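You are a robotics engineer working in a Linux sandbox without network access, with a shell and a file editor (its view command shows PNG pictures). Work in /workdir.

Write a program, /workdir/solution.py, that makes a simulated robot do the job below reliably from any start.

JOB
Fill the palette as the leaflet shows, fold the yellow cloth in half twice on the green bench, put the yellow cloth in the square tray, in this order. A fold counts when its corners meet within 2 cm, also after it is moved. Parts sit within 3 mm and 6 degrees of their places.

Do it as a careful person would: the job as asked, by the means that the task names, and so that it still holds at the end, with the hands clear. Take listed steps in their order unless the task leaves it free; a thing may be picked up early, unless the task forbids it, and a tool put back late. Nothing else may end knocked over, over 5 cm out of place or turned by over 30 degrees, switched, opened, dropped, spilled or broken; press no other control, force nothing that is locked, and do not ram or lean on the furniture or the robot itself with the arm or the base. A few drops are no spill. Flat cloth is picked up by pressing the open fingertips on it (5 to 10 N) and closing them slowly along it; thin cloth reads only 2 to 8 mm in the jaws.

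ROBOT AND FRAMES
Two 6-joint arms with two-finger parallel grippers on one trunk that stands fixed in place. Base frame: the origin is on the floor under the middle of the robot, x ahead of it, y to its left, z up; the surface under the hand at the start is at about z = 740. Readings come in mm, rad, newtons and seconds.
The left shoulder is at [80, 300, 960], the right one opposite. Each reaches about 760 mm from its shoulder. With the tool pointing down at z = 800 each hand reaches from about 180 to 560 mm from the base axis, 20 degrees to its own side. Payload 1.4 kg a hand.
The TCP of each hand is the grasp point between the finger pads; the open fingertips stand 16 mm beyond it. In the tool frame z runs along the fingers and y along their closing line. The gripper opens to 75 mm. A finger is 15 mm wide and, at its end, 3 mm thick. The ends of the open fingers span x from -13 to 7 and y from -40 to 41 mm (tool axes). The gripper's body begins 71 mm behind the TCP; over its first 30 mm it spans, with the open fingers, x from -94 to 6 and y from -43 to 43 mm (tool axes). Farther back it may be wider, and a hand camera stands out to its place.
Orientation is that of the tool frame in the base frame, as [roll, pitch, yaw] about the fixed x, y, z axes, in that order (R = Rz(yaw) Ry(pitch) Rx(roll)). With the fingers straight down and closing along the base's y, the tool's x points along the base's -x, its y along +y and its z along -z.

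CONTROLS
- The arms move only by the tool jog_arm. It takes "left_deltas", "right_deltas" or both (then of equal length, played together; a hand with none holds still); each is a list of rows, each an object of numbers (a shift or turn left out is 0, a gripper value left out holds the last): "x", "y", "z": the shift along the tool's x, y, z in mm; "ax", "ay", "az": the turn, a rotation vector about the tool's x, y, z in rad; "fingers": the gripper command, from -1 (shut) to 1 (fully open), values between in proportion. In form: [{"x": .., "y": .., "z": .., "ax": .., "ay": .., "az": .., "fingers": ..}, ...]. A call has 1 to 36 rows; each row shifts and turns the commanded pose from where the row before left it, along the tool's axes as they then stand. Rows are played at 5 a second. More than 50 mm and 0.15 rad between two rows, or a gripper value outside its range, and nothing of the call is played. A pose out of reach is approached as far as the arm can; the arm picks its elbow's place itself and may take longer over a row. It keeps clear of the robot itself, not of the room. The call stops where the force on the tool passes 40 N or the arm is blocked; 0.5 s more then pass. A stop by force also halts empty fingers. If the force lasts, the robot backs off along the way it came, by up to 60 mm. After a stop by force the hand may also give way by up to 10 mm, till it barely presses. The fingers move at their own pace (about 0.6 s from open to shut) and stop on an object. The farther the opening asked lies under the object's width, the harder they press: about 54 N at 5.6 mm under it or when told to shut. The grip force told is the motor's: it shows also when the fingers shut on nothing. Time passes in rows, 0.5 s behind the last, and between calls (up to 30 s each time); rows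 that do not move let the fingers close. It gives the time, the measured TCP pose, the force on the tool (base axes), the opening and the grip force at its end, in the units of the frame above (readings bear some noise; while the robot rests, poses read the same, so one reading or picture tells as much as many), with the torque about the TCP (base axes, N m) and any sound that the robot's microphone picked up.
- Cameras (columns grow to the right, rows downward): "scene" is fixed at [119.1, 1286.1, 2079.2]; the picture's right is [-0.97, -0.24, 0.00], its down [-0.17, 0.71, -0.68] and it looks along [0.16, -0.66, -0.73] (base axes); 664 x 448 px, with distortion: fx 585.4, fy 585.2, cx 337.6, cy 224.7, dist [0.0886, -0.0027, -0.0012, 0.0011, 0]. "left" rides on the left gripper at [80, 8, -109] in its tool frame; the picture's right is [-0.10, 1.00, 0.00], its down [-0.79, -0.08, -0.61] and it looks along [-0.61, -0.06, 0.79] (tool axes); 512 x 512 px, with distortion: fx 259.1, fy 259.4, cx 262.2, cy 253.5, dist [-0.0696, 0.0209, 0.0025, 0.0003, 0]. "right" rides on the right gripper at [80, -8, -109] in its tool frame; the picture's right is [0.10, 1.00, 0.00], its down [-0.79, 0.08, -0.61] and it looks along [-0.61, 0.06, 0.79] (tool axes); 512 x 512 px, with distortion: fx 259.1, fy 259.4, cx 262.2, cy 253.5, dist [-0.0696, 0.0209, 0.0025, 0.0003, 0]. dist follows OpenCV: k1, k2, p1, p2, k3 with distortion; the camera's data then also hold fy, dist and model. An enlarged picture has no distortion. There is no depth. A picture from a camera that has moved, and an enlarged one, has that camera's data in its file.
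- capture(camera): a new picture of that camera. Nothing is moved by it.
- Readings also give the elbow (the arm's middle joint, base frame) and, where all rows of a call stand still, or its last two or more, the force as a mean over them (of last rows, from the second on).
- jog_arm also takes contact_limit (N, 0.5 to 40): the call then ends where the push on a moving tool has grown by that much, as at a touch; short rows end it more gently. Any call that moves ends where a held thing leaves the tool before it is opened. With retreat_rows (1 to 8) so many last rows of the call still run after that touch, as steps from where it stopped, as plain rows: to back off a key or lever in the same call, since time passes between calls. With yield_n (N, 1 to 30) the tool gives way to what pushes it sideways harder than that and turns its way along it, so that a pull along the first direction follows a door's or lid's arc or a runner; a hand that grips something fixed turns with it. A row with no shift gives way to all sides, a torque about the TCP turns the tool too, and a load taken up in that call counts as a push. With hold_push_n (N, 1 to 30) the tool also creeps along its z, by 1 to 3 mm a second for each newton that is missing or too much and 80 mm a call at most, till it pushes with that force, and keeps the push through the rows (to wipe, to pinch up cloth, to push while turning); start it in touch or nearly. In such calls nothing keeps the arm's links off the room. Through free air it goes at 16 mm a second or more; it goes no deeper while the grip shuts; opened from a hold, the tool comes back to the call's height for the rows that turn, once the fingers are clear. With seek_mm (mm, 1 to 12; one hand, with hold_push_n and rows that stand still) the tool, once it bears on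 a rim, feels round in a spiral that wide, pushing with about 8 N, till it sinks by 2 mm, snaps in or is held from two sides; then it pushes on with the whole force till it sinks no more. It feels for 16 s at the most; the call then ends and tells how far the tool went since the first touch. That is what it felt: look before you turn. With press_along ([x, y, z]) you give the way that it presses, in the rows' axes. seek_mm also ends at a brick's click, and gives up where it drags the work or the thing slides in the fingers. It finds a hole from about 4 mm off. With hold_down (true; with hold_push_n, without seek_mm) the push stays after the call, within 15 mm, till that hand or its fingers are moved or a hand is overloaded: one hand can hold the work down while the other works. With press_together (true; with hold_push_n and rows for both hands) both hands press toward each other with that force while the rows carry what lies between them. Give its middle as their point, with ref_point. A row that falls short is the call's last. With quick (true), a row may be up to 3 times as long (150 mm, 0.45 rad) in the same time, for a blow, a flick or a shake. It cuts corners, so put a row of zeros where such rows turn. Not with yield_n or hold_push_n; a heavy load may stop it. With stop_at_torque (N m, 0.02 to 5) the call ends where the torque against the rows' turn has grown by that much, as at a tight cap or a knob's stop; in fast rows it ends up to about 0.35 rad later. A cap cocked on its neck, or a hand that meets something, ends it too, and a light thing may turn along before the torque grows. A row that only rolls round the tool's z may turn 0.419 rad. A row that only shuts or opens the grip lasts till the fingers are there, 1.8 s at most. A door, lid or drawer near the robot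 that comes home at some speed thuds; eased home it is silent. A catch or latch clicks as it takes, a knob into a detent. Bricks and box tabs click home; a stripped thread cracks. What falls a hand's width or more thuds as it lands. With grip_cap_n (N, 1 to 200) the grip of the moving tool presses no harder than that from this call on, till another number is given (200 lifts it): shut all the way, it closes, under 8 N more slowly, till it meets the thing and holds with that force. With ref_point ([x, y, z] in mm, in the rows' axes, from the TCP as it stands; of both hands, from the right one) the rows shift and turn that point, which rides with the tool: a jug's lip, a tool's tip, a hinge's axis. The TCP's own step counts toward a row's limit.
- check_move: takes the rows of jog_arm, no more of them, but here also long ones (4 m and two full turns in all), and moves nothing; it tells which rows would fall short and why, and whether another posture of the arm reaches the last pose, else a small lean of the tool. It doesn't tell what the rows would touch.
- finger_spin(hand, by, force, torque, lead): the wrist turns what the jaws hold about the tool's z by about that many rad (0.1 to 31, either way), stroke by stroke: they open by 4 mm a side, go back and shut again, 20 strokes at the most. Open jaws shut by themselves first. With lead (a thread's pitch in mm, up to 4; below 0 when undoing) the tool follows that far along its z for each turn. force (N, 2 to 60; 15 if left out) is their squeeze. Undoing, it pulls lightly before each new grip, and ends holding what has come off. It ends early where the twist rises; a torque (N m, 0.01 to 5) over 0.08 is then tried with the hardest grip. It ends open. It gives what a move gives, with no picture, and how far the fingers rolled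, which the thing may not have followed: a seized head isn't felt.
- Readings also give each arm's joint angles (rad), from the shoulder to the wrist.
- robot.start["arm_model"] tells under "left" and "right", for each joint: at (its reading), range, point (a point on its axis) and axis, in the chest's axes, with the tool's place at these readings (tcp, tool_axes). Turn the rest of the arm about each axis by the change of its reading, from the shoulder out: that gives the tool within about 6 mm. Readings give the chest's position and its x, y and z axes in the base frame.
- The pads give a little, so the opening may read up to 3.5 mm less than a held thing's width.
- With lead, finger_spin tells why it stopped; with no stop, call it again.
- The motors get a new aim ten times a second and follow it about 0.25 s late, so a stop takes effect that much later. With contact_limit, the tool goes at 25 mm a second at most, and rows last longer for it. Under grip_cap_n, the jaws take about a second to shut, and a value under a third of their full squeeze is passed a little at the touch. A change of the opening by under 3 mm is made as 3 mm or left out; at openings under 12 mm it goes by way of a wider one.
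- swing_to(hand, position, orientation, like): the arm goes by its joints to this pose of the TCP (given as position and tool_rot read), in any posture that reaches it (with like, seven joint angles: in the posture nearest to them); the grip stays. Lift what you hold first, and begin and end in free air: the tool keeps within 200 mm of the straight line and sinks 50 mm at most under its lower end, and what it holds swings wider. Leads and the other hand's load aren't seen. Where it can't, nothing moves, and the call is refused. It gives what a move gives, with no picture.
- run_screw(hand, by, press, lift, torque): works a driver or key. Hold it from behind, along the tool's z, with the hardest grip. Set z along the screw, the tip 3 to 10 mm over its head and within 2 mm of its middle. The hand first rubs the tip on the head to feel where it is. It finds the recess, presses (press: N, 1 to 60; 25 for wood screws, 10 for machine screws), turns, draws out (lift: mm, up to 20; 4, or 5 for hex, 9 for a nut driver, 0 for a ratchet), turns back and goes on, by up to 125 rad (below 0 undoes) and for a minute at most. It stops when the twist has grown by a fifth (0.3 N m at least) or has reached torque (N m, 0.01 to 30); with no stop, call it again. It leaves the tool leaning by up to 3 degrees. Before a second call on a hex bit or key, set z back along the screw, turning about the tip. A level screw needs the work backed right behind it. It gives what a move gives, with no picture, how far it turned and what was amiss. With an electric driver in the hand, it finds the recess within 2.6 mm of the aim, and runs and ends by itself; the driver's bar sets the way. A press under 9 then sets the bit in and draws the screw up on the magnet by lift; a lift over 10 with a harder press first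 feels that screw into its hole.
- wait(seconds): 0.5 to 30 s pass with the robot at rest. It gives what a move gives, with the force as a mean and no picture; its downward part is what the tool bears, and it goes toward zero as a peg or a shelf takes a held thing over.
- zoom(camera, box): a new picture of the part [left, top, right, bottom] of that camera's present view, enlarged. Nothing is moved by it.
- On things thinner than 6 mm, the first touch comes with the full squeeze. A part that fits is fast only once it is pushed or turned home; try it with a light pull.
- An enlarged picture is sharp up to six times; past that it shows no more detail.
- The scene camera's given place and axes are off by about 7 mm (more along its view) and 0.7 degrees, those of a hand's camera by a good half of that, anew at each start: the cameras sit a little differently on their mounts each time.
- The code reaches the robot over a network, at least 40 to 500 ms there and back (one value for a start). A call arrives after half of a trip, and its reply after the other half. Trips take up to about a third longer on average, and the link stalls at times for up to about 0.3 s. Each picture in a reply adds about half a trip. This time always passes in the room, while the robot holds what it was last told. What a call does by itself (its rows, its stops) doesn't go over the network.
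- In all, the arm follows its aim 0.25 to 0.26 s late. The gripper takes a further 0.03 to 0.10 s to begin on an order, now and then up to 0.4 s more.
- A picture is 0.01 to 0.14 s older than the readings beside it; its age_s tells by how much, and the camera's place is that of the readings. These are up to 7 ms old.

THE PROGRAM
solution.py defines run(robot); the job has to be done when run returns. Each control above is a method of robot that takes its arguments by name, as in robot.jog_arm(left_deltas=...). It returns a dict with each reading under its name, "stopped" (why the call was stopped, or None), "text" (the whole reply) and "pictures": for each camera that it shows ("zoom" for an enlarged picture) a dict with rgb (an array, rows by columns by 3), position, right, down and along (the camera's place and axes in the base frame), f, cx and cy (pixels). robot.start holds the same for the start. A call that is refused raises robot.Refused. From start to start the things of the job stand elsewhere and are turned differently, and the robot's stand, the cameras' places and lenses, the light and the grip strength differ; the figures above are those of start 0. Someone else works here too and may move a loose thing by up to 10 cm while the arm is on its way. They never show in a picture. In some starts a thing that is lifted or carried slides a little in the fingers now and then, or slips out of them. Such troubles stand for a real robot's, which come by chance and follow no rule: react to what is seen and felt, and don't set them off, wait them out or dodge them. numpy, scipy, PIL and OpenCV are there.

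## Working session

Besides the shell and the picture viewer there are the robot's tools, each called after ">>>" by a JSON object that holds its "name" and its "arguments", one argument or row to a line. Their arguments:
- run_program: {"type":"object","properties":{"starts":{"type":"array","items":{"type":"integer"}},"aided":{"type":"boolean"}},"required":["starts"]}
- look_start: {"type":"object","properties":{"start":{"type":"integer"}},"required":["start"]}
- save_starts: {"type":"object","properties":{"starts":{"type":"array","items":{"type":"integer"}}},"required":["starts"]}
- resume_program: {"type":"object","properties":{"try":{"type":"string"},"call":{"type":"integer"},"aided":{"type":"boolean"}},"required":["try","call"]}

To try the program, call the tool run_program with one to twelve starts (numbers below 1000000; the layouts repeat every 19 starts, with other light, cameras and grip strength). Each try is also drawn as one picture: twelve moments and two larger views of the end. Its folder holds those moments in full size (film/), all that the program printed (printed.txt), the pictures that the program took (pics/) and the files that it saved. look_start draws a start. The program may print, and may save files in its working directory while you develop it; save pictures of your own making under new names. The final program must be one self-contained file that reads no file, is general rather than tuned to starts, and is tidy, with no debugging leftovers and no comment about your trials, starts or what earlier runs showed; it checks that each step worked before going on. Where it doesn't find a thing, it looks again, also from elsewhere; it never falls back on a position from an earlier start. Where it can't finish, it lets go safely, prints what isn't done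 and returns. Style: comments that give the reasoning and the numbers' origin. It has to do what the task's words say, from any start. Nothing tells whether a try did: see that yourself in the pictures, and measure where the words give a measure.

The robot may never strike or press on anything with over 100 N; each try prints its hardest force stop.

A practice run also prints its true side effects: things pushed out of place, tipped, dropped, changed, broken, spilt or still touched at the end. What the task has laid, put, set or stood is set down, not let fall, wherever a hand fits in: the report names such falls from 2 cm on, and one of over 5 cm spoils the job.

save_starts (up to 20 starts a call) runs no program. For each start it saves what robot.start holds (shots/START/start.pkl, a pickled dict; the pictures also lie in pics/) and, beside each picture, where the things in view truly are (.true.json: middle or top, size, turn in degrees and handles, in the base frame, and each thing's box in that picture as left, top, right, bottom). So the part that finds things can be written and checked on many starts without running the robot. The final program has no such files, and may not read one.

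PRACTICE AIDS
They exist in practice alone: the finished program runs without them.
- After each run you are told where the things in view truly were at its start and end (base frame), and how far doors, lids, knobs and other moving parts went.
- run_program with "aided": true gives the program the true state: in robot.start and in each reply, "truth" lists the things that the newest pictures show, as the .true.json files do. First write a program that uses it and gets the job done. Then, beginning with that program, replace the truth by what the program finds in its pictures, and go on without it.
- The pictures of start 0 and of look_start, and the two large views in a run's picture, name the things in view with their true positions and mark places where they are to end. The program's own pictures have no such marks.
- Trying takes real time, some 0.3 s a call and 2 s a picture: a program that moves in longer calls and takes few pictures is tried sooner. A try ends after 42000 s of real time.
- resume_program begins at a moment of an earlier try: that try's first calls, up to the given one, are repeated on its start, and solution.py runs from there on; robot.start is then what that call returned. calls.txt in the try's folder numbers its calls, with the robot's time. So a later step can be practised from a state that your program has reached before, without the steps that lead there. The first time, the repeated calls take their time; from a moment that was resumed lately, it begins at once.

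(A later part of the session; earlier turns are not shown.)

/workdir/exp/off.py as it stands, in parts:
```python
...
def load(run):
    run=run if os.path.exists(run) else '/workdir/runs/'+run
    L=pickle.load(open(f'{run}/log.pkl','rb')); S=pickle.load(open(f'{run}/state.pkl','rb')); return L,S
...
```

>>> {"name": "run_program", "arguments": {
  "starts": [200,201,202,203,204,205,206,207,208,209,210,211],
  "aided": true
}}

```text
start 200: the program ran to its end; ended at 104 s after 57 calls; force stops 0; side effects: none; picture: runs/064_start200/film.png
truly, at the start (base frame, mm): china palette middle [360.0, 318.0, 748.0], turned -90.0 degrees; yellow paint pan middle [613.0, 333.0, 753.0], turned -176.0 degrees; orange paint pan middle [447.0, 168.0, 749.0], turned -30.0 degrees; red paint pan middle [640.0, 296.0, 749.0], turned 178.0 degrees; purple paint pan middle [573.0, 380.0, 758.0], turned 86.0 degrees; blue paint pan middle [591.0, 165.0, 749.0], turned -60.0 degrees; green paint pan middle [516.0, 146.0, 749.0], turned 19.0 degrees; brown paint pan middle [479.0, 460.0, 755.0], turned 32.0 degrees; black paint pan middle [474.0, 332.0, 758.0], turned -102.0 degrees; yellow cloth middle [508.0, -8.0, 766.0], its own corners [[425.0, -3.0, 741.0], [488.0, -82.0, 741.0], [539.0, -84.0, 741.0], [587.0, 113.0, 741.0]], 24% lying open; green bench top [650.0, 250.0, 740.0], turned -90.0 degrees; square tray top [422.0, -273.0, 745.0], turned -86.0 degrees; square tray middle [422.0, -273.0, 755.0], turned -86.0 degrees; pan board middle [515.0, 330.0, 744.0], turned -90.0 degrees
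truly, at the end (base frame, mm): china palette middle [360.0, 318.0, 748.0], turned -90.0 degrees; yellow paint pan middle [613.0, 333.0, 753.0], turned -176.0 degrees; orange paint pan middle [447.0, 168.0, 749.0], turned -30.0 degrees; red paint pan middle [640.0, 296.0, 749.0], turned 178.0 degrees; purple paint pan middle [573.0, 380.0, 758.0], turned 86.0 degrees; blue paint pan middle [591.0, 165.0, 749.0], turned -60.0 degrees; green paint pan middle [516.0, 146.0, 749.0], turned 19.0 degrees; brown paint pan middle [479.0, 460.0, 755.0], turned 32.0 degrees; black paint pan middle [474.0, 332.0, 758.0], turned -102.0 degrees; yellow cloth middle [508.0, -8.0, 766.0], its own corners [[425.0, -3.0, 741.0], [488.0, -82.0, 741.0], [539.0, -84.0, 741.0], [587.0, 113.0, 741.0]], 24% lying open; green bench top [650.0, 250.0, 740.0], turned -90.0 degrees; square tray top [422.0, -273.0, 745.0], turned -86.0 degrees; square tray middle [422.0, -273.0, 755.0], turned -86.0 degrees; pan board middle [515.0, 330.0, 744.0], turned -90.0 degrees
EXC Disturbed('a pose is out of reach') [('main', 2831), ('ready', 2799), ('_plan_room', 2763), ('plan_room', 2020), ('look_round', 1997), ('survey', 864), ('move_both', 315), ('play', 284)]

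start 201: the program ran to its end; ended at 1259 s after 848 calls; force stops 0; side effects: quay tray was pushed out of place; quay cloth is still touched; picture: runs/064_start201/film.png
truly, at the start (base frame, mm): china palette middle [255.0, 320.0, 748.0], turned -90.0 degrees; yellow paint pan middle [528.0, 331.0, 749.0], turned 113.0 degrees; orange paint pan middle [349.0, 150.0, 749.0], turned 103.0 degrees; red paint pan middle [461.0, 307.0, 758.0], turned -37.0 degrees; purple paint pan middle [352.0, 457.0, 756.0], turned -125.0 degrees; blue paint pan middle [451.0, 150.0, 749.0], turned 61.0 degrees; green paint pan middle [380.0, 361.0, 758.0], turned 0.0 degrees; brown paint pan middle [426.0, 413.0, 758.0], turned -90.0 degrees; black paint pan middle [367.0, 246.0, 758.0], turned -49.0 degrees; yellow cloth middle [393.0, 42.0, 760.0], its own corners [[321.0, 43.0, 741.0], [400.0, -27.0, 741.0], [454.0, -37.0, 741.0], [414.0, 174.0, 741.0]], 28% lying open; green bench top [550.0, 250.0, 740.0], turned -90.0 degrees; square tray top [295.0, -272.0, 745.0], turned -85.0 degrees; pan board middle [415.0, 330.0, 744.0], turned -90.0 degrees; square tray middle [295.0, -272.0, 755.0], turned -85.0 degrees
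truly, at the end (base frame, mm): china palette middle [260.0, 334.0, 748.0], turned -90.0 degrees; yellow paint pan middle [528.0, 331.0, 749.0], turned 113.0 degrees; orange paint pan middle [282.0, 393.0, 765.0], turned 90.0 degrees; red paint pan middle [461.0, 307.0, 758.0], turned -37.0 degrees; purple paint pan middle [352.0, 457.0, 756.0], turned -125.0 degrees; blue paint pan middle [465.0, 172.0, 749.0], turned 44.0 degrees; green paint pan middle [380.0, 361.0, 758.0], turned 0.0 degrees; brown paint pan middle [426.0, 413.0, 758.0], turned -90.0 degrees; black paint pan middle [367.0, 249.0, 758.0], turned -50.0 degrees; yellow cloth middle [370.0, 32.0, 743.0], its own corners [[322.0, 175.0, 757.0], [281.0, 157.0, 748.0], [310.0, -133.0, 741.0], [312.0, -114.0, 766.0]], 49% lying open; green bench top [550.0, 250.0, 740.0], turned -90.0 degrees; pan board middle [415.0, 330.0, 744.0], turned -90.0 degrees; square tray middle [386.0, -296.0, 755.0], turned -90.0 degrees; palette leaflet middle [734.0, 219.0, 873.0], turned -106.0 degrees
Spreading the cloth, which covers 29% of its size.
Spreading the cloth, which covers 85% of its size.
First fold, left: the corners are 27 mm apart.
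The fold is made anew.
First fold, left: the corners are 23 mm apart.
The fold is made anew.
First fold, left: the corners are 8 mm apart.
First fold, right: the corners are 15 mm apart.
Second fold: the corners are 12 mm apart.
Spreading the cloth, which covers 28% of its size.
Spreading the cloth, which covers 92% of its size.
First fold, left: the corners are 32 mm apart.
The fold is made anew.
EXC KeyboardInterrupt('watchdog time') [('main', 2836), ('advance', 2647), ('g', 2758), ('fold_anew', 2433), ('take', 2141), ('catch', 2118), ('play', 305), ('send', 267), ('g', 2687)]

start 202: the program ran to its end; ended at 100 s after 52 calls; force stops 0; side effects: none; picture: runs/064_start202/film.png
truly, at the start (base frame, mm): china palette middle [255.0, 270.0, 748.0], turned -90.0 degrees; yellow paint pan middle [454.0, 303.0, 758.0], turned -136.0 degrees; orange paint pan middle [328.0, 104.0, 749.0], turned -169.0 degrees; red paint pan middle [557.0, 271.0, 749.0], turned 106.0 degrees; purple paint pan middle [368.0, 359.0, 758.0], turned -37.0 degrees; blue paint pan middle [499.0, 251.0, 753.0], turned -172.0 degrees; green paint pan middle [416.0, 96.0, 749.0], turned -173.0 degrees; brown paint pan middle [475.0, 384.0, 758.0], turned 85.0 degrees; black paint pan middle [265.0, 123.0, 749.0], turned -83.0 degrees; yellow cloth middle [399.0, -57.0, 758.0], its own corners [[338.0, -26.0, 741.0], [393.0, -121.0, 741.0], [434.0, -146.0, 741.0], [507.0, 41.0, 742.0]], 25% lying open; green bench top [550.0, 200.0, 740.0], turned -90.0 degrees; square tray top [292.0, -349.0, 745.0], turned -83.0 degrees; square tray middle [292.0, -349.0, 755.0], turned -83.0 degrees; pan board middle [415.0, 280.0, 744.0], turned -90.0 degrees
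truly, at the end (base frame, mm): china palette middle [255.0, 270.0, 748.0], turned -90.0 degrees; yellow paint pan middle [454.0, 303.0, 758.0], turned -136.0 degrees; orange paint pan middle [328.0, 104.0, 749.0], turned -169.0 degrees; red paint pan middle [557.0, 271.0, 749.0], turned 106.0 degrees; purple paint pan middle [368.0, 359.0, 758.0], turned -37.0 degrees; blue paint pan middle [499.0, 251.0, 753.0], turned -172.0 degrees; green paint pan middle [416.0, 96.0, 749.0], turned -173.0 degrees; brown paint pan middle [475.0, 384.0, 758.0], turned 85.0 degrees; black paint pan middle [265.0, 123.0, 749.0], turned -83.0 degrees; yellow cloth middle [399.0, -57.0, 758.0], its own corners [[338.0, -26.0, 741.0], [393.0, -121.0, 741.0], [434.0, -146.0, 741.0], [507.0, 41.0, 742.0]], 25% lying open; green bench top [550.0, 200.0, 740.0], turned -90.0 degrees; square tray top [292.0, -349.0, 745.0], turned -83.0 degrees; square tray middle [292.0, -349.0, 755.0], turned -83.0 degrees; pan board middle [415.0, 280.0, 744.0], turned -90.0 degrees
EXC Disturbed('a pose is out of reach') [('main', 2831), ('ready', 2799), ('_plan_room', 2763), ('plan_room', 2020), ('look_round', 1997), ('survey', 864), ('move_both', 315), ('play', 284)]

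start 203: the program ran to its end; ended at 1217 s after 915 calls; force stops 0; side effects: quay tray was pushed out of place; quay cloth is still touched; picture: runs/064_start203/film.png
truly, at the start (base frame, mm): china palette middle [255.0, 420.0, 748.0], turned -90.0 degrees; yellow paint pan middle [546.0, 397.0, 749.0], turned -39.0 degrees; orange paint pan middle [370.0, 258.0, 749.0], turned -64.0 degrees; red paint pan middle [481.0, 353.0, 758.0], turned 84.0 degrees; purple paint pan middle [380.0, 524.0, 758.0], turned -90.0 degrees; blue paint pan middle [437.0, 274.0, 749.0], turned 174.0 degrees; green paint pan middle [389.0, 447.0, 758.0], turned 32.0 degrees; brown paint pan middle [450.0, 524.0, 758.0], turned -90.0 degrees; black paint pan middle [306.0, 261.0, 749.0], turned 117.0 degrees; yellow cloth middle [414.0, 134.0, 762.0], its own corners [[350.0, 165.0, 741.0], [386.0, 59.0, 741.0], [440.0, 40.0, 741.0], [502.0, 245.0, 741.0]], 27% lying open; green bench top [550.0, 350.0, 740.0], turned -90.0 degrees; square tray top [283.0, -150.0, 745.0], turned -87.0 degrees; square tray middle [283.0, -150.0, 755.0], turned -87.0 degrees; pan board middle [415.0, 430.0, 744.0], turned -90.0 degrees
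truly, at the end (base frame, mm): china palette middle [255.0, 420.0, 748.0], turned -90.0 degrees; yellow paint pan middle [546.0, 397.0, 749.0], turned -39.0 degrees; orange paint pan middle [370.0, 258.0, 749.0], turned -64.0 degrees; red paint pan middle [481.0, 353.0, 758.0], turned 84.0 degrees; purple paint pan middle [380.0, 524.0, 758.0], turned -90.0 degrees; blue paint pan middle [437.0, 274.0, 749.0], turned 174.0 degrees; green paint pan middle [389.0, 447.0, 758.0], turned 32.0 degrees; brown paint pan middle [450.0, 524.0, 758.0], turned -90.0 degrees; black paint pan middle [306.0, 261.0, 749.0], turned 117.0 degrees; yellow cloth middle [385.0, 47.0, 744.0], its own corners [[321.0, 196.0, 749.0], [327.0, 211.0, 741.0], [295.0, -99.0, 741.0], [306.0, -94.0, 763.0]], 50% lying open; green bench top [550.0, 350.0, 740.0], turned -90.0 degrees; square tray top [382.0, -271.0, 745.0], turned -90.0 degrees; square tray middle [382.0, -271.0, 755.0], turned -90.0 degrees
Spreading the cloth, which covers 27% of its size.
Spreading the cloth, which covers 78% of its size.
Spreading the cloth, which covers 92% of its size.
Spreading the cloth, which covers 77% of its size.
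Spreading the cloth, which covers 91% of its size.
Spreading the cloth, which covers 102% of its size.
First fold, left: the corners are 5 mm apart.
First fold, right: the corners are 11 mm apart.
Second fold: the corners are 5 mm apart.
In the tray: the corners are 19 mm apart.
The cloth is opened up again.
Spreading the cloth, which covers 98% of its size.
Spreading the cloth, which covers 99% of its size.
Spreading the cloth, which covers 103% of its size.
First fold, left: the corners are 19 mm apart.
First fold, right: the corners are 10 mm apart.
EXC KeyboardInterrupt('watchdog time') [('main', 2836), ('advance', 2638), ('g', 2758), ('fold_again', 2528), ('plough', 2494), ('pinch', 966), ('settle', 330), ('move_both', 315), ('play', 305), ('send', 267), ('g', 2687)]

start 204: the program ran to its end; ended at 1114 s after 849 calls; force stops 0; side effects: quay tray was pushed out of place; quay cloth is still touched; picture: runs/064_start204/film.png
truly, at the start (base frame, mm): china palette middle [305.0, 358.0, 748.0], turned -90.0 degrees; yellow paint pan middle [477.0, 335.0, 758.0], turned -20.0 degrees; orange paint pan middle [409.0, 321.0, 758.0], turned -132.0 degrees; red paint pan middle [595.0, 449.0, 749.0], turned -150.0 degrees; purple paint pan middle [403.0, 521.0, 758.0], turned -8.0 degrees; blue paint pan middle [503.0, 401.0, 758.0], turned 39.0 degrees; green paint pan middle [436.0, 452.0, 758.0], turned -143.0 degrees; brown paint pan middle [500.0, 524.0, 758.0], turned -90.0 degrees; black paint pan middle [434.0, 251.0, 749.0], turned -42.0 degrees; yellow cloth middle [472.0, 133.0, 760.0], its own corners [[409.0, 143.0, 741.0], [489.0, 73.0, 741.0], [540.0, 74.0, 741.0], [497.0, 280.0, 742.0]], 28% lying open;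 green bench top [600.0, 350.0, 740.0], turned -90.0 degrees; square tray top [352.0, -205.0, 745.0], turned -82.0 degrees; square tray middle [352.0, -205.0, 755.0], turned -82.0 degrees; pan board middle [465.0, 430.0, 744.0], turned -90.0 degrees
truly, at the end (base frame, mm): china palette middle [305.0, 358.0, 748.0], turned -90.0 degrees; yellow paint pan middle [477.0, 335.0, 758.0], turned -20.0 degrees; orange paint pan middle [409.0, 321.0, 758.0], turned -132.0 degrees; red paint pan middle [595.0, 449.0, 749.0], turned -150.0 degrees; purple paint pan middle [403.0, 521.0, 758.0], turned -8.0 degrees; blue paint pan middle [503.0, 401.0, 758.0], turned 39.0 degrees; green paint pan middle [436.0, 452.0, 758.0], turned -143.0 degrees; brown paint pan middle [500.0, 524.0, 758.0], turned -90.0 degrees; black paint pan middle [433.0, 251.0, 749.0], turned -43.0 degrees; yellow cloth middle [551.0, 53.0, 934.0], its own corners [[547.0, 196.0, 1051.0], [577.0, 201.0, 798.0], [601.0, -97.0, 799.0], [535.0, -60.0, 1065.0]], 16% lying open; green bench top [600.0, 350.0, 740.0], turned -90.0 degrees; square tray top [380.0, -272.0, 745.0], turned -91.0 degrees; palette leaflet middle [797.0, 403.0, 873.0], turned -75.0 degrees; pan board middle [465.0, 430.0, 744.0], turned -90.0 degrees; square tray middle [380.0, -272.0, 755.0], turned -91.0 degrees
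Spreading the cloth, which covers 29% of its size.
Spreading the cloth, which covers 88% of its size.
First fold, left: the corners are 34 mm apart.
The fold is made anew.
First fold, left: the corners are 30 mm apart.
The fold is made anew.
Spreading the cloth, which covers 91% of its size.
Spreading the cloth, which covers 102% of its size.
First fold, left: the corners are 14 mm apart.
First fold, right: the corners are 22 mm apart.
The fold is made anew.
First fold, left: the corners are 0 mm apart.
First fold, right: the corners are 2 mm apart.
Second fold: the corners are 24 mm apart.
The cloth is opened up again.
Spreading the cloth, which covers 103% of its size.
EXC KeyboardInterrupt('watchdog time') [('main', 2836), ('advance', 2654), ('g', 2758), ('spread', 2252), ('hang_and_lay', 2258), ('hang', 2195), ('stretch', 2204), ('carry', 2180), ('move_both', 315), ('play', 305), ('send', 267), ('g', 2687)]

start 205: the program ran to its end; ended at 1245 s after 662 calls; force stops 0; side effects: quay tray was pushed out of place; picture: runs/064_start205/film.png
truly, at the start (base frame, mm): china palette middle [254.0, 374.0, 748.0], turned -88.0 degrees; yellow paint pan middle [490.0, 409.0, 757.0], turned 120.0 degrees; orange paint pan middle [352.0, 209.0, 749.0], turned 170.0 degrees; red paint pan middle [450.0, 348.0, 758.0], turned 0.0 degrees; purple paint pan middle [395.0, 475.0, 758.0], turned -107.0 degrees; blue paint pan middle [477.0, 278.0, 758.0], turned 24.0 degrees; green paint pan middle [403.0, 286.0, 758.0], turned -10.0 degrees; brown paint pan middle [464.0, 471.0, 758.0], turned 147.0 degrees; black paint pan middle [380.0, 348.0, 758.0], turned -90.0 degrees; yellow cloth middle [345.0, 78.0, 758.0], its own corners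 [[277.0, 91.0, 741.0], [349.0, 11.0, 741.0], [414.0, 2.0, 741.0], [381.0, 234.0, 748.0]], 32% lying open; green bench top [550.0, 300.0, 740.0], turned -90.0 degrees; square tray top [303.0, -166.0, 745.0], turned -74.0 degrees; pan board middle [415.0, 380.0, 744.0], turned -90.0 degrees; square tray middle [303.0, -166.0, 755.0], turned -74.0 degrees
truly, at the end (base frame, mm): china palette middle [254.0, 374.0, 748.0], turned -88.0 degrees; yellow paint pan middle [490.0, 409.0, 757.0], turned 120.0 degrees; orange paint pan middle [537.0, 181.0, 749.0], turned 62.0 degrees; red paint pan middle [450.0, 348.0, 758.0], turned 0.0 degrees; purple paint pan middle [395.0, 475.0, 758.0], turned -107.0 degrees; blue paint pan middle [477.0, 278.0, 758.0], turned 24.0 degrees; green paint pan middle [403.0, 286.0, 758.0], turned -10.0 degrees; brown paint pan middle [464.0, 471.0, 758.0], turned 147.0 degrees; black paint pan middle [380.0, 348.0, 758.0], turned -90.0 degrees; yellow cloth middle [417.0, 69.0, 742.0], its own corners [[265.0, 223.0, 746.0], [563.0, 218.0, 741.0], [575.0, -80.0, 741.0], [263.0, -89.0, 751.0]], 97% lying open; green bench top [550.0, 300.0, 740.0], turned -90.0 degrees; square tray top [383.0, -232.0, 745.0], turned -90.0 degrees; square tray middle [383.0, -232.0, 755.0], turned -90.0 degrees; pan board middle [415.0, 380.0, 744.0], turned -90.0 degrees; palette leaflet middle [702.0, 286.0, 873.0], turned -98.0 degrees
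Spreading the cloth, which covers 28% of its size.
Spreading the cloth, which covers 38% of its size.
Spreading the cloth, which covers 68% of its size.
Spreading the cloth, which covers 71% of its size.
Spreading the cloth, which covers 62% of its size.
Spreading the cloth, which covers 89% of its size.
First fold, left: the corners are 1 mm apart.
First fold, right: the corners are 9 mm apart.
Second fold: the corners are 13 mm apart.
In the tray: the corners are 12 mm apart.
In the tray: the corners are 999 mm apart.
The cloth is opened up again.
EXC KeyboardInterrupt('watchdog time') [('main', 2836), ('advance', 2620), ('see_cloth', 1824), ('move_both', 315), ('play', 305), ('send', 267), ('g', 2687)]

start 206: the program ran to its end; ended at 1171 s after 725 calls; force stops 0; side effects: quay tray was pushed out of place; quay cloth is still touched; picture: runs/064_start206/film.png
truly, at the start (base frame, mm): china palette middle [355.0, 309.0, 748.0], turned -91.0 degrees; yellow paint pan middle [643.0, 360.0, 749.0], turned 142.0 degrees; orange paint pan middle [454.0, 265.0, 758.0], turned -107.0 degrees; red paint pan middle [525.0, 361.0, 758.0], turned -42.0 degrees; purple paint pan middle [473.0, 458.0, 758.0], turned -123.0 degrees; blue paint pan middle [543.0, 240.0, 758.0], turned -95.0 degrees; green paint pan middle [520.0, 179.0, 749.0], turned 113.0 degrees; brown paint pan middle [563.0, 464.0, 755.0], turned 175.0 degrees; black paint pan middle [448.0, 165.0, 749.0], turned 49.0 degrees; yellow cloth middle [425.0, -11.0, 760.0], its own corners [[358.0, 8.0, 741.0], [421.0, -82.0, 741.0], [465.0, -92.0, 741.0], [516.0, 102.0, 744.0]], 23% lying open; green bench top [650.0, 250.0, 740.0], turned -90.0 degrees; square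 tray top [412.0, -235.0, 745.0], turned -93.0 degrees; pan board middle [516.0, 337.0, 744.0], turned -95.0 degrees; square tray middle [412.0, -235.0, 755.0], turned -93.0 degrees
truly, at the end (base frame, mm): china palette middle [362.0, 336.0, 748.0], turned -92.0 degrees; yellow paint pan middle [643.0, 360.0, 749.0], turned 142.0 degrees; orange paint pan middle [454.0, 265.0, 758.0], turned -107.0 degrees; red paint pan middle [525.0, 361.0, 758.0], turned -42.0 degrees; purple paint pan middle [473.0, 458.0, 758.0], turned -123.0 degrees; blue paint pan middle [543.0, 240.0, 758.0], turned -95.0 degrees; green paint pan middle [388.0, 391.0, 765.0], turned 88.0 degrees; brown paint pan middle [563.0, 464.0, 755.0], turned 175.0 degrees; black paint pan middle [383.0, 346.0, 765.0], turned 89.0 degrees; yellow cloth middle [391.0, 68.0, 751.0], its own corners [[254.0, -39.0, 752.0], [431.0, -57.0, 744.0], [503.0, 158.0, 753.0], [299.0, 167.0, 753.0]], 53% lying open; green bench top [650.0, 250.0, 740.0], turned -90.0 degrees; pan board middle [516.0, 337.0, 744.0], turned -95.0 degrees; square tray middle [386.0, -293.0, 755.0], turned -90.0 degrees; palette leaflet middle [831.0, 267.0, 873.0], turned -91.0 degrees
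Spreading the cloth, which covers 24% of its size.
Spreading the cloth, which covers 66% of its size.
Spreading the cloth, which covers 52% of its size.
Spreading the cloth, which covers 84% of its size.
Spreading the cloth, which covers 87% of its size.
Spreading the cloth, which covers 89% of its size.
Spreading the cloth, which covers 79% of its size.
Spreading the cloth, which covers 79% of its size.
Spreading the cloth, which covers 67% of its size.
Spreading the cloth, which covers 65% of its size.
Spreading the cloth, which covers 68% of its size.
Spreading the cloth, which covers 51% of its size.
Spreading the cloth, which covers 56% of its size.
EXC KeyboardInterrupt('watchdog time') [('main', 2836), ('advance', 2654), ('g', 2758), ('spread', 2251), ('<genexpr>', 2251), ('take', 2141), ('catch', 2118), ('play', 305), ('send', 267), ('g', 2687)]

start 207: the program ran to its end; ended at 1093 s after 745 calls; force stops 0; side effects: none; picture: runs/064_start207/film.png
truly, at the start (base frame, mm): china palette middle [309.0, 359.0, 748.0], turned -91.0 degrees; yellow paint pan middle [580.0, 375.0, 749.0], turned -27.0 degrees; orange paint pan middle [412.0, 269.0, 758.0], turned -53.0 degrees; red paint pan middle [497.0, 315.0, 758.0], turned 63.0 degrees; purple paint pan middle [452.0, 475.0, 758.0], turned -3.0 degrees; blue paint pan middle [514.0, 245.0, 754.0], turned -35.0 degrees; green paint pan middle [430.0, 412.0, 758.0], turned 0.0 degrees; brown paint pan middle [518.0, 493.0, 758.0], turned 168.0 degrees; black paint pan middle [412.0, 319.0, 758.0], turned -81.0 degrees; yellow cloth middle [447.0, 95.0, 759.0], its own corners [[380.0, 107.0, 741.0], [446.0, 21.0, 741.0], [498.0, 16.0, 741.0], [501.0, 206.0, 755.0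]], 24% lying open; green bench top [600.0, 300.0, 740.0], turned -90.0 degrees; square tray top [352.0, -249.0, 745.0], turned -79.0 degrees; pan board middle [465.0, 380.0, 744.0], turned -90.0 degrees; square tray middle [352.0, -249.0, 755.0], turned -79.0 degrees
truly, at the end (base frame, mm): china palette middle [309.0, 359.0, 748.0], turned -91.0 degrees; yellow paint pan middle [580.0, 375.0, 749.0], turned -27.0 degrees; orange paint pan middle [412.0, 269.0, 758.0], turned -54.0 degrees; red paint pan middle [497.0, 315.0, 758.0], turned 63.0 degrees; purple paint pan middle [452.0, 475.0, 758.0], turned -3.0 degrees; blue paint pan middle [336.0, 418.0, 765.0], turned -91.0 degrees; green paint pan middle [430.0, 412.0, 758.0], turned 0.0 degrees; brown paint pan middle [518.0, 493.0, 758.0], turned 167.0 degrees; black paint pan middle [412.0, 319.0, 758.0], turned -81.0 degrees; yellow cloth middle [405.0, 92.0, 746.0], its own corners [[248.0, -41.0, 741.0], [536.0, -51.0, 745.0], [545.0, 214.0, 743.0], [324.0, 198.0, 741.0]], 72% lying open; green bench top [600.0, 300.0, 740.0], turned -90.0 degrees; square tray top [374.0, -273.0, 745.0], turned -90.0 degrees; square tray middle [374.0, -273.0, 755.0], turned -90.0 degrees; pan board middle [465.0, 380.0, 744.0], turned -90.0 degrees
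Spreading the cloth, which covers 24% of its size.
Spreading the cloth, which covers 63% of its size.
Spreading the cloth, which covers 58% of its size.
Spreading the cloth, which covers 98% of its size.
First fold, left: the corners are 28 mm apart.
The fold is made anew.
Spreading the cloth, which covers 34% of its size.
Spreading the cloth, which covers 49% of its size.
Spreading the cloth, which covers 53% of its size.
Spreading the cloth, which covers 76% of its size.
Spreading the cloth, which covers 79% of its size.
Spreading the cloth, which covers 83% of its size.
Spreading the cloth, which covers 72% of its size.
Spreading the cloth, which covers 55% of its size.
EXC KeyboardInterrupt('watchdog time') [('main', 2836), ('advance', 2620), ('see_cloth', 1825), ('look', 2697), ('look', 341), ('rest', 256), ('wait', 247), ('g', 2687)]

start 208: the program ran to its end; ended at 1248 s after 850 calls; force stops 0; side effects: quay tray was pushed out of place; picture: runs/064_start208/film.png
truly, at the start (base frame, mm): china palette middle [355.0, 256.0, 748.0], turned -82.0 degrees; yellow paint pan middle [624.0, 324.0, 749.0], turned -107.0 degrees; orange paint pan middle [480.0, 235.0, 758.0], turned -90.0 degrees; red paint pan middle [550.0, 298.0, 758.0], turned 0.0 degrees; purple paint pan middle [471.0, 434.0, 758.0], turned 26.0 degrees; blue paint pan middle [580.0, 169.0, 749.0], turned -150.0 degrees; green paint pan middle [498.0, 151.0, 749.0], turned -76.0 degrees; brown paint pan middle [536.0, 407.0, 758.0], turned 83.0 degrees; black paint pan middle [480.0, 298.0, 758.0], turned -90.0 degrees; yellow cloth middle [439.0, 12.0, 759.0], its own corners [[371.0, 11.0, 741.0], [442.0, -72.0, 741.0], [504.0, -55.0, 741.0], [457.0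, 156.0, 754.0]], 28% lying open; green bench top [650.0, 250.0, 740.0], turned -90.0 degrees; square tray top [397.0, -210.0, 745.0], turned -78.0 degrees; square tray middle [397.0, -210.0, 755.0], turned -78.0 degrees; pan board middle [515.0, 330.0, 744.0], turned -90.0 degrees
truly, at the end (base frame, mm): china palette middle [351.0, 345.0, 748.0], turned -84.0 degrees; yellow paint pan middle [624.0, 324.0, 749.0], turned -107.0 degrees; orange paint pan middle [480.0, 235.0, 758.0], turned -90.0 degrees; red paint pan middle [550.0, 298.0, 758.0], turned 0.0 degrees; purple paint pan middle [471.0, 434.0, 758.0], turned 26.0 degrees; blue paint pan middle [366.0, 405.0, 765.0], turned -92.0 degrees; green paint pan middle [374.0, 361.0, 765.0], turned -91.0 degrees; brown paint pan middle [536.0, 407.0, 758.0], turned 83.0 degrees; black paint pan middle [480.0, 298.0, 758.0], turned -90.0 degrees; yellow cloth middle [566.0, 27.0, 753.0], its own corners [[547.0, 79.0, 741.0], [574.0, -153.0, 742.0], [495.0, -32.0, 750.0], [597.0, 202.0, 756.0]], 30% lying open; green bench top [650.0, 250.0, 740.0], turned -90.0 degrees; square tray top [387.0, -291.0, 745.0], turned -90.0 degrees; square tray middle [387.0, -291.0, 755.0], turned -90.0 degrees; pan board middle [515.0, 330.0, 744.0], turned -90.0 degrees
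Spreading the cloth, which covers 50% of its size.
Spreading the cloth, which covers 78% of its size.
First fold, left: the corners are 10 mm apart.
First fold, right: the corners are 0 mm apart.
Second fold: the corners are 27 mm apart.
The cloth is opened up again.
Spreading the cloth, which covers 105% of its size.
First fold, left: the corners are 9 mm apart.
First fold, right: the corners are 10 mm apart.
Second fold: the corners are 12 mm apart.
Spreading the cloth, which covers 30% of its size.
EXC KeyboardInterrupt('watchdog time') [('main', 2836), ('advance', 2620), ('see_cloth', 1825), ('look', 2697), ('look', 349), ('g', 2687)]

start 209: the program ran to its end; ended at 1306 s after 749 calls; force stops 0; side effects: quay tray was pushed out of place; quay cloth is still touched; picture: runs/064_start209/film.png
truly, at the start (base frame, mm): china palette middle [254.0, 324.0, 748.0], turned -87.0 degrees; yellow paint pan middle [501.0, 333.0, 749.0], turned 176.0 degrees; orange paint pan middle [309.0, 170.0, 749.0], turned 100.0 degrees; red paint pan middle [450.0, 298.0, 758.0], turned 0.0 degrees; purple paint pan middle [443.0, 368.0, 758.0], turned 105.0 degrees; blue paint pan middle [463.0, 200.0, 755.0], turned -171.0 degrees; green paint pan middle [395.0, 299.0, 758.0], turned 86.0 degrees; brown paint pan middle [467.0, 443.0, 758.0], turned 19.0 degrees; black paint pan middle [366.0, 158.0, 749.0], turned -22.0 degrees; yellow cloth middle [393.0, 13.0, 759.0], its own corners [[321.0, 6.0, 741.0], [405.0, -57.0, 741.0], [456.0, -59.0, 741.0], [457.0, 156.0, 741.0]], 27% lying open; green bench top [550.0, 250.0, 740.0], turned -90.0 degrees; square tray middle [305.0, -291.0, 755.0], turned -82.0 degrees; pan board middle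 [415.0, 330.0, 744.0], turned -90.0 degrees; blue t-shirt middle [531.0, 838.0, 772.0], its own corners (two of the hem, then the upper outer ends) [[536.0, 759.0, 741.0], [527.0, 831.0, 741.0], [629.0, 887.0, 741.0], [454.0, 783.0, 741.0]], the middle of its top edge [553.0, 922.0, 745.0], 21% lying open
truly, at the end (base frame, mm): china palette middle [258.0, 338.0, 748.0], turned -86.0 degrees; yellow paint pan middle [501.0, 333.0, 749.0], turned 176.0 degrees; orange paint pan middle [277.0, 398.0, 765.0], turned 91.0 degrees; red paint pan middle [450.0, 298.0, 758.0], turned 0.0 degrees; purple paint pan middle [443.0, 368.0, 758.0], turned 105.0 degrees; blue paint pan middle [279.0, 355.0, 765.0], turned -91.0 degrees; green paint pan middle [395.0, 299.0, 758.0], turned 86.0 degrees; brown paint pan middle [467.0, 443.0, 758.0], turned 19.0 degrees; black paint pan middle [283.0, 308.0, 765.0], turned 91.0 degrees; yellow cloth middle [350.0, 106.0, 745.0], its own corners [[279.0, 183.0, 741.0], [297.0, 188.0, 741.0], [279.0, 170.0, 754.0], [265.0, 186.0, 749.0]], 28% lying open; green bench top [550.0, 250.0, 740.0], turned -90.0 degrees; square tray top [382.0, -290.0, 745.0], turned -89.0 degrees; pan board middle [415.0, 330.0, 744.0], turned -90.0 degrees; palette leaflet middle [728.0, 270.0, 873.0], turned -108.0 degrees
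Spreading the cloth, which covers 29% of its size.
Spreading the cloth, which covers 100% of its size.
First fold, left: the corners are 1 mm apart.
First fold, right: the corners are 9 mm apart.
Second fold: the corners are 9 mm apart.
In the tray: the corners are 11 mm apart.
In the tray: the corners are 999 mm apart.
The cloth is opened up again.
Spreading the cloth, which covers 100% of its size.
First fold, left: the corners are 3 mm apart.
First fold, right: the corners are 18 mm apart.
Second fold: the corners are 28 mm apart.
The cloth is opened up again.
EXC KeyboardInterrupt('watchdog time') [('main', 2836), ('advance', 2650), ('g', 2758), ('open_up', 2442), ('take', 2141), ('catch', 2113), ('pinch', 978), ('press', 976), ('send', 267), ('g', 2687)]

start 210: the program ran to its end; ended at 138 s after 76 calls; force stops 1, the hardest at 64 N; side effects: quay cloth is still touched; picture: runs/064_start210/film.png
truly, at the start (base frame, mm): china palette middle [305.0, 370.0, 748.0], turned -90.0 degrees; yellow paint pan middle [484.0, 322.0, 758.0], turned -170.0 degrees; orange paint pan middle [430.0, 285.0, 758.0], turned -90.0 degrees; red paint pan middle [592.0, 405.0, 749.0], turned -10.0 degrees; purple paint pan middle [430.0, 474.0, 758.0], turned -90.0 degrees; blue paint pan middle [493.0, 197.0, 749.0], turned -100.0 degrees; green paint pan middle [419.0, 408.0, 758.0], turned -27.0 degrees; brown paint pan middle [500.0, 474.0, 758.0], turned -90.0 degrees; black paint pan middle [384.0, 206.0, 749.0], turned 108.0 degrees; yellow cloth middle [409.0, 96.0, 759.0], its own corners [[344.0, 115.0, 741.0], [392.0, 9.0, 741.0], [441.0, 2.0, 741.0], [482.0, 211.0, 775.0]], 27% lying open; green bench top [600.0, 300.0,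 740.0], turned -90.0 degrees; square tray top [333.0, -149.0, 745.0], turned -85.0 degrees; square tray middle [333.0, -149.0, 755.0], turned -85.0 degrees; pan board middle [465.0, 380.0, 744.0], turned -90.0 degrees
truly, at the end (base frame, mm): china palette middle [305.0, 370.0, 748.0], turned -90.0 degrees; yellow paint pan middle [484.0, 322.0, 758.0], turned -170.0 degrees; orange paint pan middle [457.0, 288.0, 758.0], turned -81.0 degrees; red paint pan middle [592.0, 405.0, 749.0], turned -10.0 degrees; purple paint pan middle [430.0, 474.0, 758.0], turned -90.0 degrees; blue paint pan middle [315.0, 416.0, 765.0], turned -83.0 degrees; green paint pan middle [419.0, 408.0, 758.0], turned -27.0 degrees; brown paint pan middle [500.0, 474.0, 758.0], turned -90.0 degrees; yellow cloth middle [347.0, 234.0, 758.0], its own corners [[289.0, 222.0, 741.0], [296.0, 83.0, 742.0], [518.0, 207.0, 741.0], [328.0, 417.0, 786.0]], 46% lying open; green bench top [600.0, 300.0, 740.0], turned -90.0 degrees; pan board middle [465.0, 380.0, 744.0], turned -90.0 degrees; palette leaflet middle [774.0, 343.0, 873.0], turned -92.0 degrees; square tray middle [333.0, -149.0, 755.0], turned -85.0 degrees
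EXC Disturbed('stopped in row 9 (left hand): the force on the tool passed its limit at 64 N (the readings are from after the stop); the commanded pose is  [('main', 2831), ('ready', 2799), ('dev_clear', 2789), ('move', 320), ('move_both', 317)]

start 211: the program ran to its end; ended at 1272 s after 931 calls; force stops 0; side effects: quay tray was pushed out of place; quay cloth is still touched; picture: runs/064_start211/film.png
truly, at the start (base frame, mm): china palette middle [308.0, 375.0, 748.0], turned -95.0 degrees; yellow paint pan middle [577.0, 383.0, 749.0], turned 132.0 degrees; orange paint pan middle [397.0, 215.0, 749.0], turned -163.0 degrees; red paint pan middle [500.0, 348.0, 758.0], turned 0.0 degrees; purple paint pan middle [479.0, 419.0, 758.0], turned -91.0 degrees; blue paint pan middle [472.0, 226.0, 749.0], turned -121.0 degrees; green paint pan middle [441.0, 356.0, 758.0], turned 65.0 degrees; brown paint pan middle [548.0, 498.0, 754.0], turned 169.0 degrees; black paint pan middle [314.0, 205.0, 749.0], turned 27.0 degrees; yellow cloth middle [431.0, 45.0, 760.0], its own corners [[369.0, 46.0, 741.0], [443.0, -25.0, 741.0], [477.0, -25.0, 741.0], [461.0, 190.0, 741.0]], 28% lying open; green bench top [600.0, 300.0, 740.0], turned -90.0 degrees; square tray top [325.0, -214.0, 745.0], turned -85.0 degrees; square tray middle [325.0, -214.0, 755.0], turned -85.0 degrees; pan board middle [465.0, 380.0, 744.0], turned -90.0 degrees
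truly, at the end (base frame, mm): china palette middle [308.0, 375.0, 748.0], turned -95.0 degrees; yellow paint pan middle [577.0, 383.0, 749.0], turned 132.0 degrees; orange paint pan middle [338.0, 432.0, 765.0], turned -91.0 degrees; red paint pan middle [500.0, 348.0, 758.0], turned 0.0 degrees; purple paint pan middle [479.0, 419.0, 758.0], turned -91.0 degrees; blue paint pan middle [334.0, 386.0, 765.0], turned -89.0 degrees; green paint pan middle [441.0, 356.0, 758.0], turned 65.0 degrees; brown paint pan middle [548.0, 498.0, 754.0], turned 169.0 degrees; black paint pan middle [334.0, 341.0, 765.0], turned 90.0 degrees; yellow cloth middle [460.0, 63.0, 743.0], its own corners [[331.0, 216.0, 749.0], [317.0, -98.0, 746.0], [548.0, -89.0, 743.0], [528.0, 218.0, 759.0]], 82% lying open; green bench top [600.0, 300.0, 740.0], turned -90.0 degrees; square tray top [378.0, -270.0, 745.0], turned -91.0 degrees; square tray middle [378.0, -270.0, 755.0], turned -91.0 degrees; pan board middle [465.0, 380.0, 744.0], turned -90.0 degrees; press base middle [475.0, 300.0, 437.0], turned -90.0 degrees
Spreading the cloth, which covers 28% of its size.
Spreading the cloth, which covers 102% of its size.
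First fold, left: the corners are 1 mm apart.
First fold, right: the corners are 17 mm apart.
Second fold: the corners are 13 mm apart.
In the tray: the corners are 10 mm apart.
In the tray: the corners are 999 mm apart.
The cloth is opened up again.
Spreading the cloth, which covers 103% of its size.
First fold, left: the corners are 2 mm apart.
First fold, right: the corners are 16 mm apart.
Second fold: the corners are 13 mm apart.
In the tray: the corners are 14 mm apart.
In the tray: the corners are 999 mm apart.
The cloth is opened up again.
Spreading the cloth, which covers 91% of its size.
EXC KeyboardInterrupt('watchdog time') [('main', 2836), ('advance', 2654), ('g', 2758), ('spread', 2251), ('take_edge', 2241), ('take_corners', 2238), ('take', 2141), ('catch', 2113), ('pinch', 978), ('press', 976), ('send', 267), ('g', 2687)]
```

```bash
cd /workdir; for s in 200 201 202 203 204 205 206 207 208 209 210 211; do echo "== $s"; cat runs/064_start$s/story.txt; done; python3 - <<'EOF'
import pickle,numpy as np
np.set_printoptions(precision=1,suppress=True,linewidth=200)
for s in range(200,212):
    c=pickle.load(open(f'/workdir/runs/064_start{s}/cal.pkl','rb'))
    for n in ('left','right'):
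        e=c[n]['errors']; print(s,n,np.degrees(e[:9]),e[9:12],np.degrees(e[12:15]),e[15:])
    print('   pal',c['pal'][:3,3])
EOF
```

```text
== 200
pans(t102,r128,tr0) | real 130
== 201
pans(t109,r130,tr0) pans(t153,r175,tr0) s s F1 
 fold1 11,5,-2 | -3,9,3 ch[38/27|12] anew l-3.0:2.0 r-3.0:2.2 F1 
 fold1 -8,-10,9 | -1,8,2 ch[23/30|15] anew l-3.0:2.8 r-3.0:0.0 r-2.0:2.2 F1 
 fold1 -1,-4,1 | 4,7,2 ch[19/8|8] ch[15/15|8] F2 
 fold2 -2,-3,1 | 12,-7,18 | 11,-13,16 = 23 
 iron2 -2,-3,1 | 14,-4,15 | 12,-9,15 = 21 st[21/12|21] T 
 tray -1,0,1 | 10,-10,16 | 8,-21,13 = 25 in[26/27|25] in[26/27|25] in[26/27|25] fetch s s F1 
 fold1 27,7,-5 | 3,17,25 ch[35/32|30] anew | real 2904
== 202
pans(t98,r104,tr0) | real 106
== 203
pans(t100,r108,tr0) s s s s s s F1 
 fold1 2,-6,1 | 12,19,-5 ch[29/5|23] ch[11/18|23] F2 
 fold2 6,2,3 | 13,-2,12 | 11,0,15 = 18 
 iron2 5,3,0 | 6,3,9 | 1,3,15 = 15 st[10/5|15] T 
 tray 2,0,2 | 1,-2,12 | -13,-14,2 = 20 in[17/19|20] 
 stroke 2,1,2 | -3,0,9 | -13,-15,0 = 22 in[19/20|22] open r-3.0:2.4 
 bared 2,-1,1 | -93,184,-31 l-3.0:2.4 s F1 s s F1 
 fold1 -6,-15,8 | 12,4,22 ch[19/19|25] ch[15/10|25] F2 | real 2900
== 204
pans(t96,r104,tr0) s s F1 
 fold1 23,17,12 | -6,18,1 ch[39/34|31] anew l-3.0:2.3 r-3.0:2.1 F1 
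 fold1 -29,-13,9 | -5,17,1 ch[30/33|33] anew l-3.0:3.0 r-3.0:0.0 r-2.0:0.0 r-1.0:2.3 s s F1 
 fold1 3,4,3 | -17,13,0 ch[29/14|21] ch[22/23|21] anew l-3.0:2.3 r-3.0:0.0 r-2.0:0.0 r-1.0:0.0 r0.2:1.9 F1 
 fold1 -2,1,3 | 5,2,4 ch[1/0|6] ch[7/2|6] F2 
 fold2 -2,1,4 | 11,14,3 | -5,-5,5 = 24 
 iron2 -1,1,1 | -6,19,2 | -12,-6,5 = 25 st[25/25|25] 
 stroke -2,1,1 | -7,19,2 | -15,-5,3 = 25 st[24/24|25] open r-3.0:2.3 
 bared -1,2,1 | -106,173,-29 l-3.0:0.0 l-2.0:0.0 l-1.0:2.3 s | real 2912
== 205
pans(t127,r138,tr0) s s s s s s F1 
 fold1 3,6,0 | -4,7,1 ch[1/1|8] ch[9/9|8] F2 
 fold2 1,4,0 | 3,19,3 | 3,7,7 = 19 
 iron2 1,4,1 | 2,18,5 | 0,7,7 = 18 st[16/13|18] T 
 tray 1,2,1 | 1,13,7 | 0,2,9 = 14 in[12/12|14] 
 stroke 2,2,1 | 2,13,7 | -1,2,9 = 14 in[12/12|14] 
 DONE true 15 real 2476
 open r-3.0:1.7 
 bared 2,1,1 | -90,207,-35 l-3.0:2.6 | real 2900
== 206
pans(t100,r116,tr0) pans(t159,r178,tr0) s s s s s s s ! s s s ! s s s | real 2906
== 207
pans(t107,r128,tr0) s s s s F1 
 fold1 -7,39,8 | -2,15,1 ch[38/28|40] anew l-3.0:3.8 r-3.0:2.1 s s s s s s s s | real 2901
== 208
pans(t99,r119,tr0) pans(t155,r269,tr0) s s F1 
 fold1 3,-9,5 | 13,-3,5 ch[11/10|14] ch[17/0|14] F2 
 fold2 2,-8,2 | 14,11,0 | -2,-8,2 = 24 
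 iron2 2,-9,1 | 10,13,0 | -4,-8,0 = 25 st[25/24|25] 
 stroke 1,-10,1 | 8,13,0 | -8,-9,0 = 27 st[27/27|27] open r-3.0:2.5 
 bared 2,-9,2 | -106,171,-27 l-3.0:1.8 s F1 
 fold1 6,5,6 | -2,9,3 ch[11/9|9] ch[11/10|9] F2 
 fold2 5,6,3 | 1,0,3 | 2,-4,13 = 14 
 iron2 4,7,3 | 0,-1,3 | 2,-3,13 = 14 st[14/12|14] T 
 tray 3,5,6 | -2,-10,3 | 1,-12,13 = 18 in[17/15|18] in[18/16|18] in[18/15|18] fetch s | real 2900
== 209
pans(t124,r122,tr0) pans(t198,r196,tr0) s s F1 
 fold1 2,6,3 | 0,9,1 ch[6/1|9] ch[9/9|9] F2 
 fold2 2,5,3 | 7,1,12 | 6,-4,13 = 14 
 iron2 2,5,2 | 5,4,7 | 5,-2,8 = 9 st[15/9|9] T 
 tray 1,2,2 | 1,-2,8 | -2,-13,8 = 16 in[17/17|16] 
 stroke 1,2,2 | 1,-1,6 | -3,-8,7 = 11 in[11/13|11] 
 DONE true 12 real 1484
 open r-3.0:2.3 
 bared 1,2,1 | -102,188,-21 l-3.0:2.3 s F1 
 fold1 1,3,7 | -11,14,3 ch[6/3|18] ch[18/19|18] F2 
 fold2 -18,-4,3 | -20,-38,25 | -12,-20,26 = 49 
 iron2 -17,-5,0 | -28,-6,19 | -17,-18,11 = 34 st[26/26|34] 
 stroke -17,-5,0 | -31,-3,14 | -17,-17,11 = 34 st[28/29|34] open | real 2906
== 210
pans(t109,r114,tr0) | real 195
== 211
pans(t106,r106,tr0) s s F1 
 fold1 5,2,0 | 1,16,2 ch[4/1|16] ch[22/17|16] F2 
 fold2 1,-1,2 | 9,-3,5 | 13,-4,11 = 17 
 iron2 1,-1,2 | 9,-2,3 | 11,-1,5 = 12 st[13/13|12] T 
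 tray 1,-5,2 | 11,-3,4 | 10,-5,5 = 12 in[13/12|12] 
 stroke 1,-6,2 | 11,-3,3 | 8,-4,5 = 11 in[11/10|11] 
 DONE true 12 real 1231
 open r-3.0:3.5 
 bared 1,-6,1 | -97,181,-18 l-3.0:1.9 s F1 
 fold1 4,-1,5 | 2,13,13 ch[6/2|18] ch[23/16|18] F2 
 fold2 2,-1,2 | 4,-5,3 | 10,-7,16 = 20 
 iron2 2,-1,2 | 4,-5,3 | 6,-9,12 = 16 st[16/13|16] T 
 tray 2,1,2 | 2,-6,3 | 2,-13,12 = 17 in[19/16|17] 
 stroke 1,0,2 | 2,-5,3 | -1,-11,12 = 16 in[16/14|16] 
 DONE true 16 real 2454
 open r-3.0:2.2 
 bared 2,0,2 | -74,200,-14 l-3.0:2.2 s | real 2900
200 left [ 0.7 -0.1 -0.1 -3.8  0.8  6.2  0.3  0.2  0.9] [-3.1 -1.3  4.1] [-0.1 -0.1  0.2] [1.2 1.3 1.5]
200 right [-0.3  0.2  0.4 -1.4 -0.  -3.   0.2  0.2  1. ] [1.1 1.1 1. ] [-0.4 -0.  -0.2] [-1.2 -1.3 -2.3]
   pal [361.9 319.8 756. ]
201 left [ 0.5 -0.2  0.4  0.6  3.2 -0.   0.4 -0.1  0.9] [-0.   0.5  2.7] [ 0.3  0.3 -0.1] [0.9 0.8 2.6]
201 right [-0.3  0.3 -0.4  0.5  0.4 -3.2  0.2  0.3  1. ] [ 2.9 -2.4 -6.1] [-0.1  0.6 -0.5] [-0.9 -0.9 -1.9]
   pal [255.9 322.4 756. ]
202 left [-0.1 -0.7 -0.3 -2.9 -1.1  2.9  0.5  0.1  0.7] [-1.7  0.9 -3.6] [-0.3 -0.1  0.1] [0.4 2.2 1.8]
202 right [ 0.2  0.3  0.2  3.   1.8 -1.5  0.4  0.3  1. ] [ 2.7  0.5 -7. ] [-0.4 -0.3 -0.2] [-0.4 -2.2 -0.7]
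   pal [254.7 269.9 755.9]
203 left [-0.  -0.4  0.1  2.6 -0.1  1.9  0.5 -0.   0.8] [ 2.3 -3.  -4.3] [-0.4 -0.  -0. ] [-0.1  1.5  2.3]
203 right [-0.   0.6  0.1  0.1 -0.   0.4  0.2  0.2  1.1] [ 1.3 -3.2  0.8] [ 0.1 -0.2 -0.2] [ 0.1 -1.5 -1. ]
   pal [254.5 423.1 755.9]
204 left [ 0.5 -0.6  0.4 -1.1  0.5  1.3  0.6  0.1  1. ] [  8.7   3.2 -11.8] [-0.5 -0.3 -0.2] [-0.2  1.9  3.2]
204 right [-0.6  1.1  0.4 -0.5 -1.9  1.8  0.2  0.4  1. ] [-1.1 -3.4 -2.6] [-0.   0.8 -0.3] [ 0.2 -1.9 -2.5]
   pal [305.  360.2 756. ]
205 left [-0.3 -0.5  0.3  3.5 -1.1 -1.9  0.5  0.   0.9] [-4.3 -4.8 10. ] [-0.4 -0.2 -0.3] [-0.1  1.6  2.1]
205 right [ 0.3  0.1  0.4 -2.1  1.4 -1.1  0.2  0.2  0.8] [1.1 0.7 1.9] [-0.4 -0.2 -0.4] [ 0.1 -1.6  0.1]
   pal [254.4 377.3 755.9]
206 left [-0.  -0.5  0.1  0.5 -0.1 -3.2  0.6 -0.   0.8] [ 5.7  4.6 -0.5] [ 0.  -0.1  0.2] [1.1 1.3 2.2]
206 right [ 0.4  0.1 -0.5  1.2  2.5 -0.1  0.3  0.   0.7] [-2.8  2.9  1.8] [-0.6  0.3 -0.1] [-1.1 -1.4 -0.3]
   pal [356.1 310.6 755.9]
207 left [ 0.7 -0.5  0.7  0.6  0.3  1.   0.7  0.1  1. ] [-0.2 -1.7  0.6] [-0.8 -0.  -0.4] [0.4 2.2 2.5]
207 right [-0.6  0.7  0.   0.2 -1.6  1.8  0.2  0.1  0.8] [ 8.3 -3.9 -7.8] [-0.5  0.4 -0.5] [-0.4 -2.2 -0.4]
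   pal [310.1 360.9 755.9]
208 left [ 0.5 -0.8  1.2 -1.5  0.9  1.2  0.7 -0.1  1. ] [-2.8  1.5 -1.9] [-0.1  0.3 -0. ] [1.5 2.9 1.8]
208 right [-0.  -0.   0.4  1.4  2.3 -4.4  0.2  0.3  0.9] [ 5.3  2.9 -1.2] [-0.3  0.1 -0.1] [-1.5 -2.9 -0.9]
   pal [355.9 259.  755.9]
209 left [ 0.1 -0.6  0.3  0.2  1.2 -2.8  0.3 -0.   0.9] [-4.7 -1.3 -0.4] [-0.2 -0.  -0.3] [1.6 1.7 2.9]
209 right [ 0.4  0.6  0.1 -3.4  2.8 -0.3  0.4  0.3  1.1] [-5.5  4.3  2.7] [-0.6  0.4 -0.4] [-1.6 -1.8 -1.4]
   pal [254.9 327.  755.9]
210 left [-0.2 -0.4  0.4  2.4  0.3 -0.6  0.5  0.1  1.1] [-4.8 -3.1  7.9] [-0.5 -0.3  0.2] [0.2 0.9 3. ]
210 right [ 0.3  0.4  0.4 -3.2  2.1  1.3  0.1  0.3  0.9] [-4.3  2.2  1.1] [ 0.1  0.3 -0.1] [-0.3 -0.8 -1.7]
   pal [305.  370.9 755.9]
211 left [ 0.2 -0.1 -0.  -2.6 -0.5  0.9  0.5  0.1  1.1] [-0.1 -0.6 -3. ] [-0.  -0.1 -0.1] [-0.4  2.   2.4]
211 right [-0.3  0.6  0.6  1.3 -1.6 -0.3  0.3  0.2  0.9] [-3.8  0.1  5.7] [-0.2  0.5  0.3] [ 0.4 -2.  -0.6]
   pal [307.8 376.7 755.9]
```

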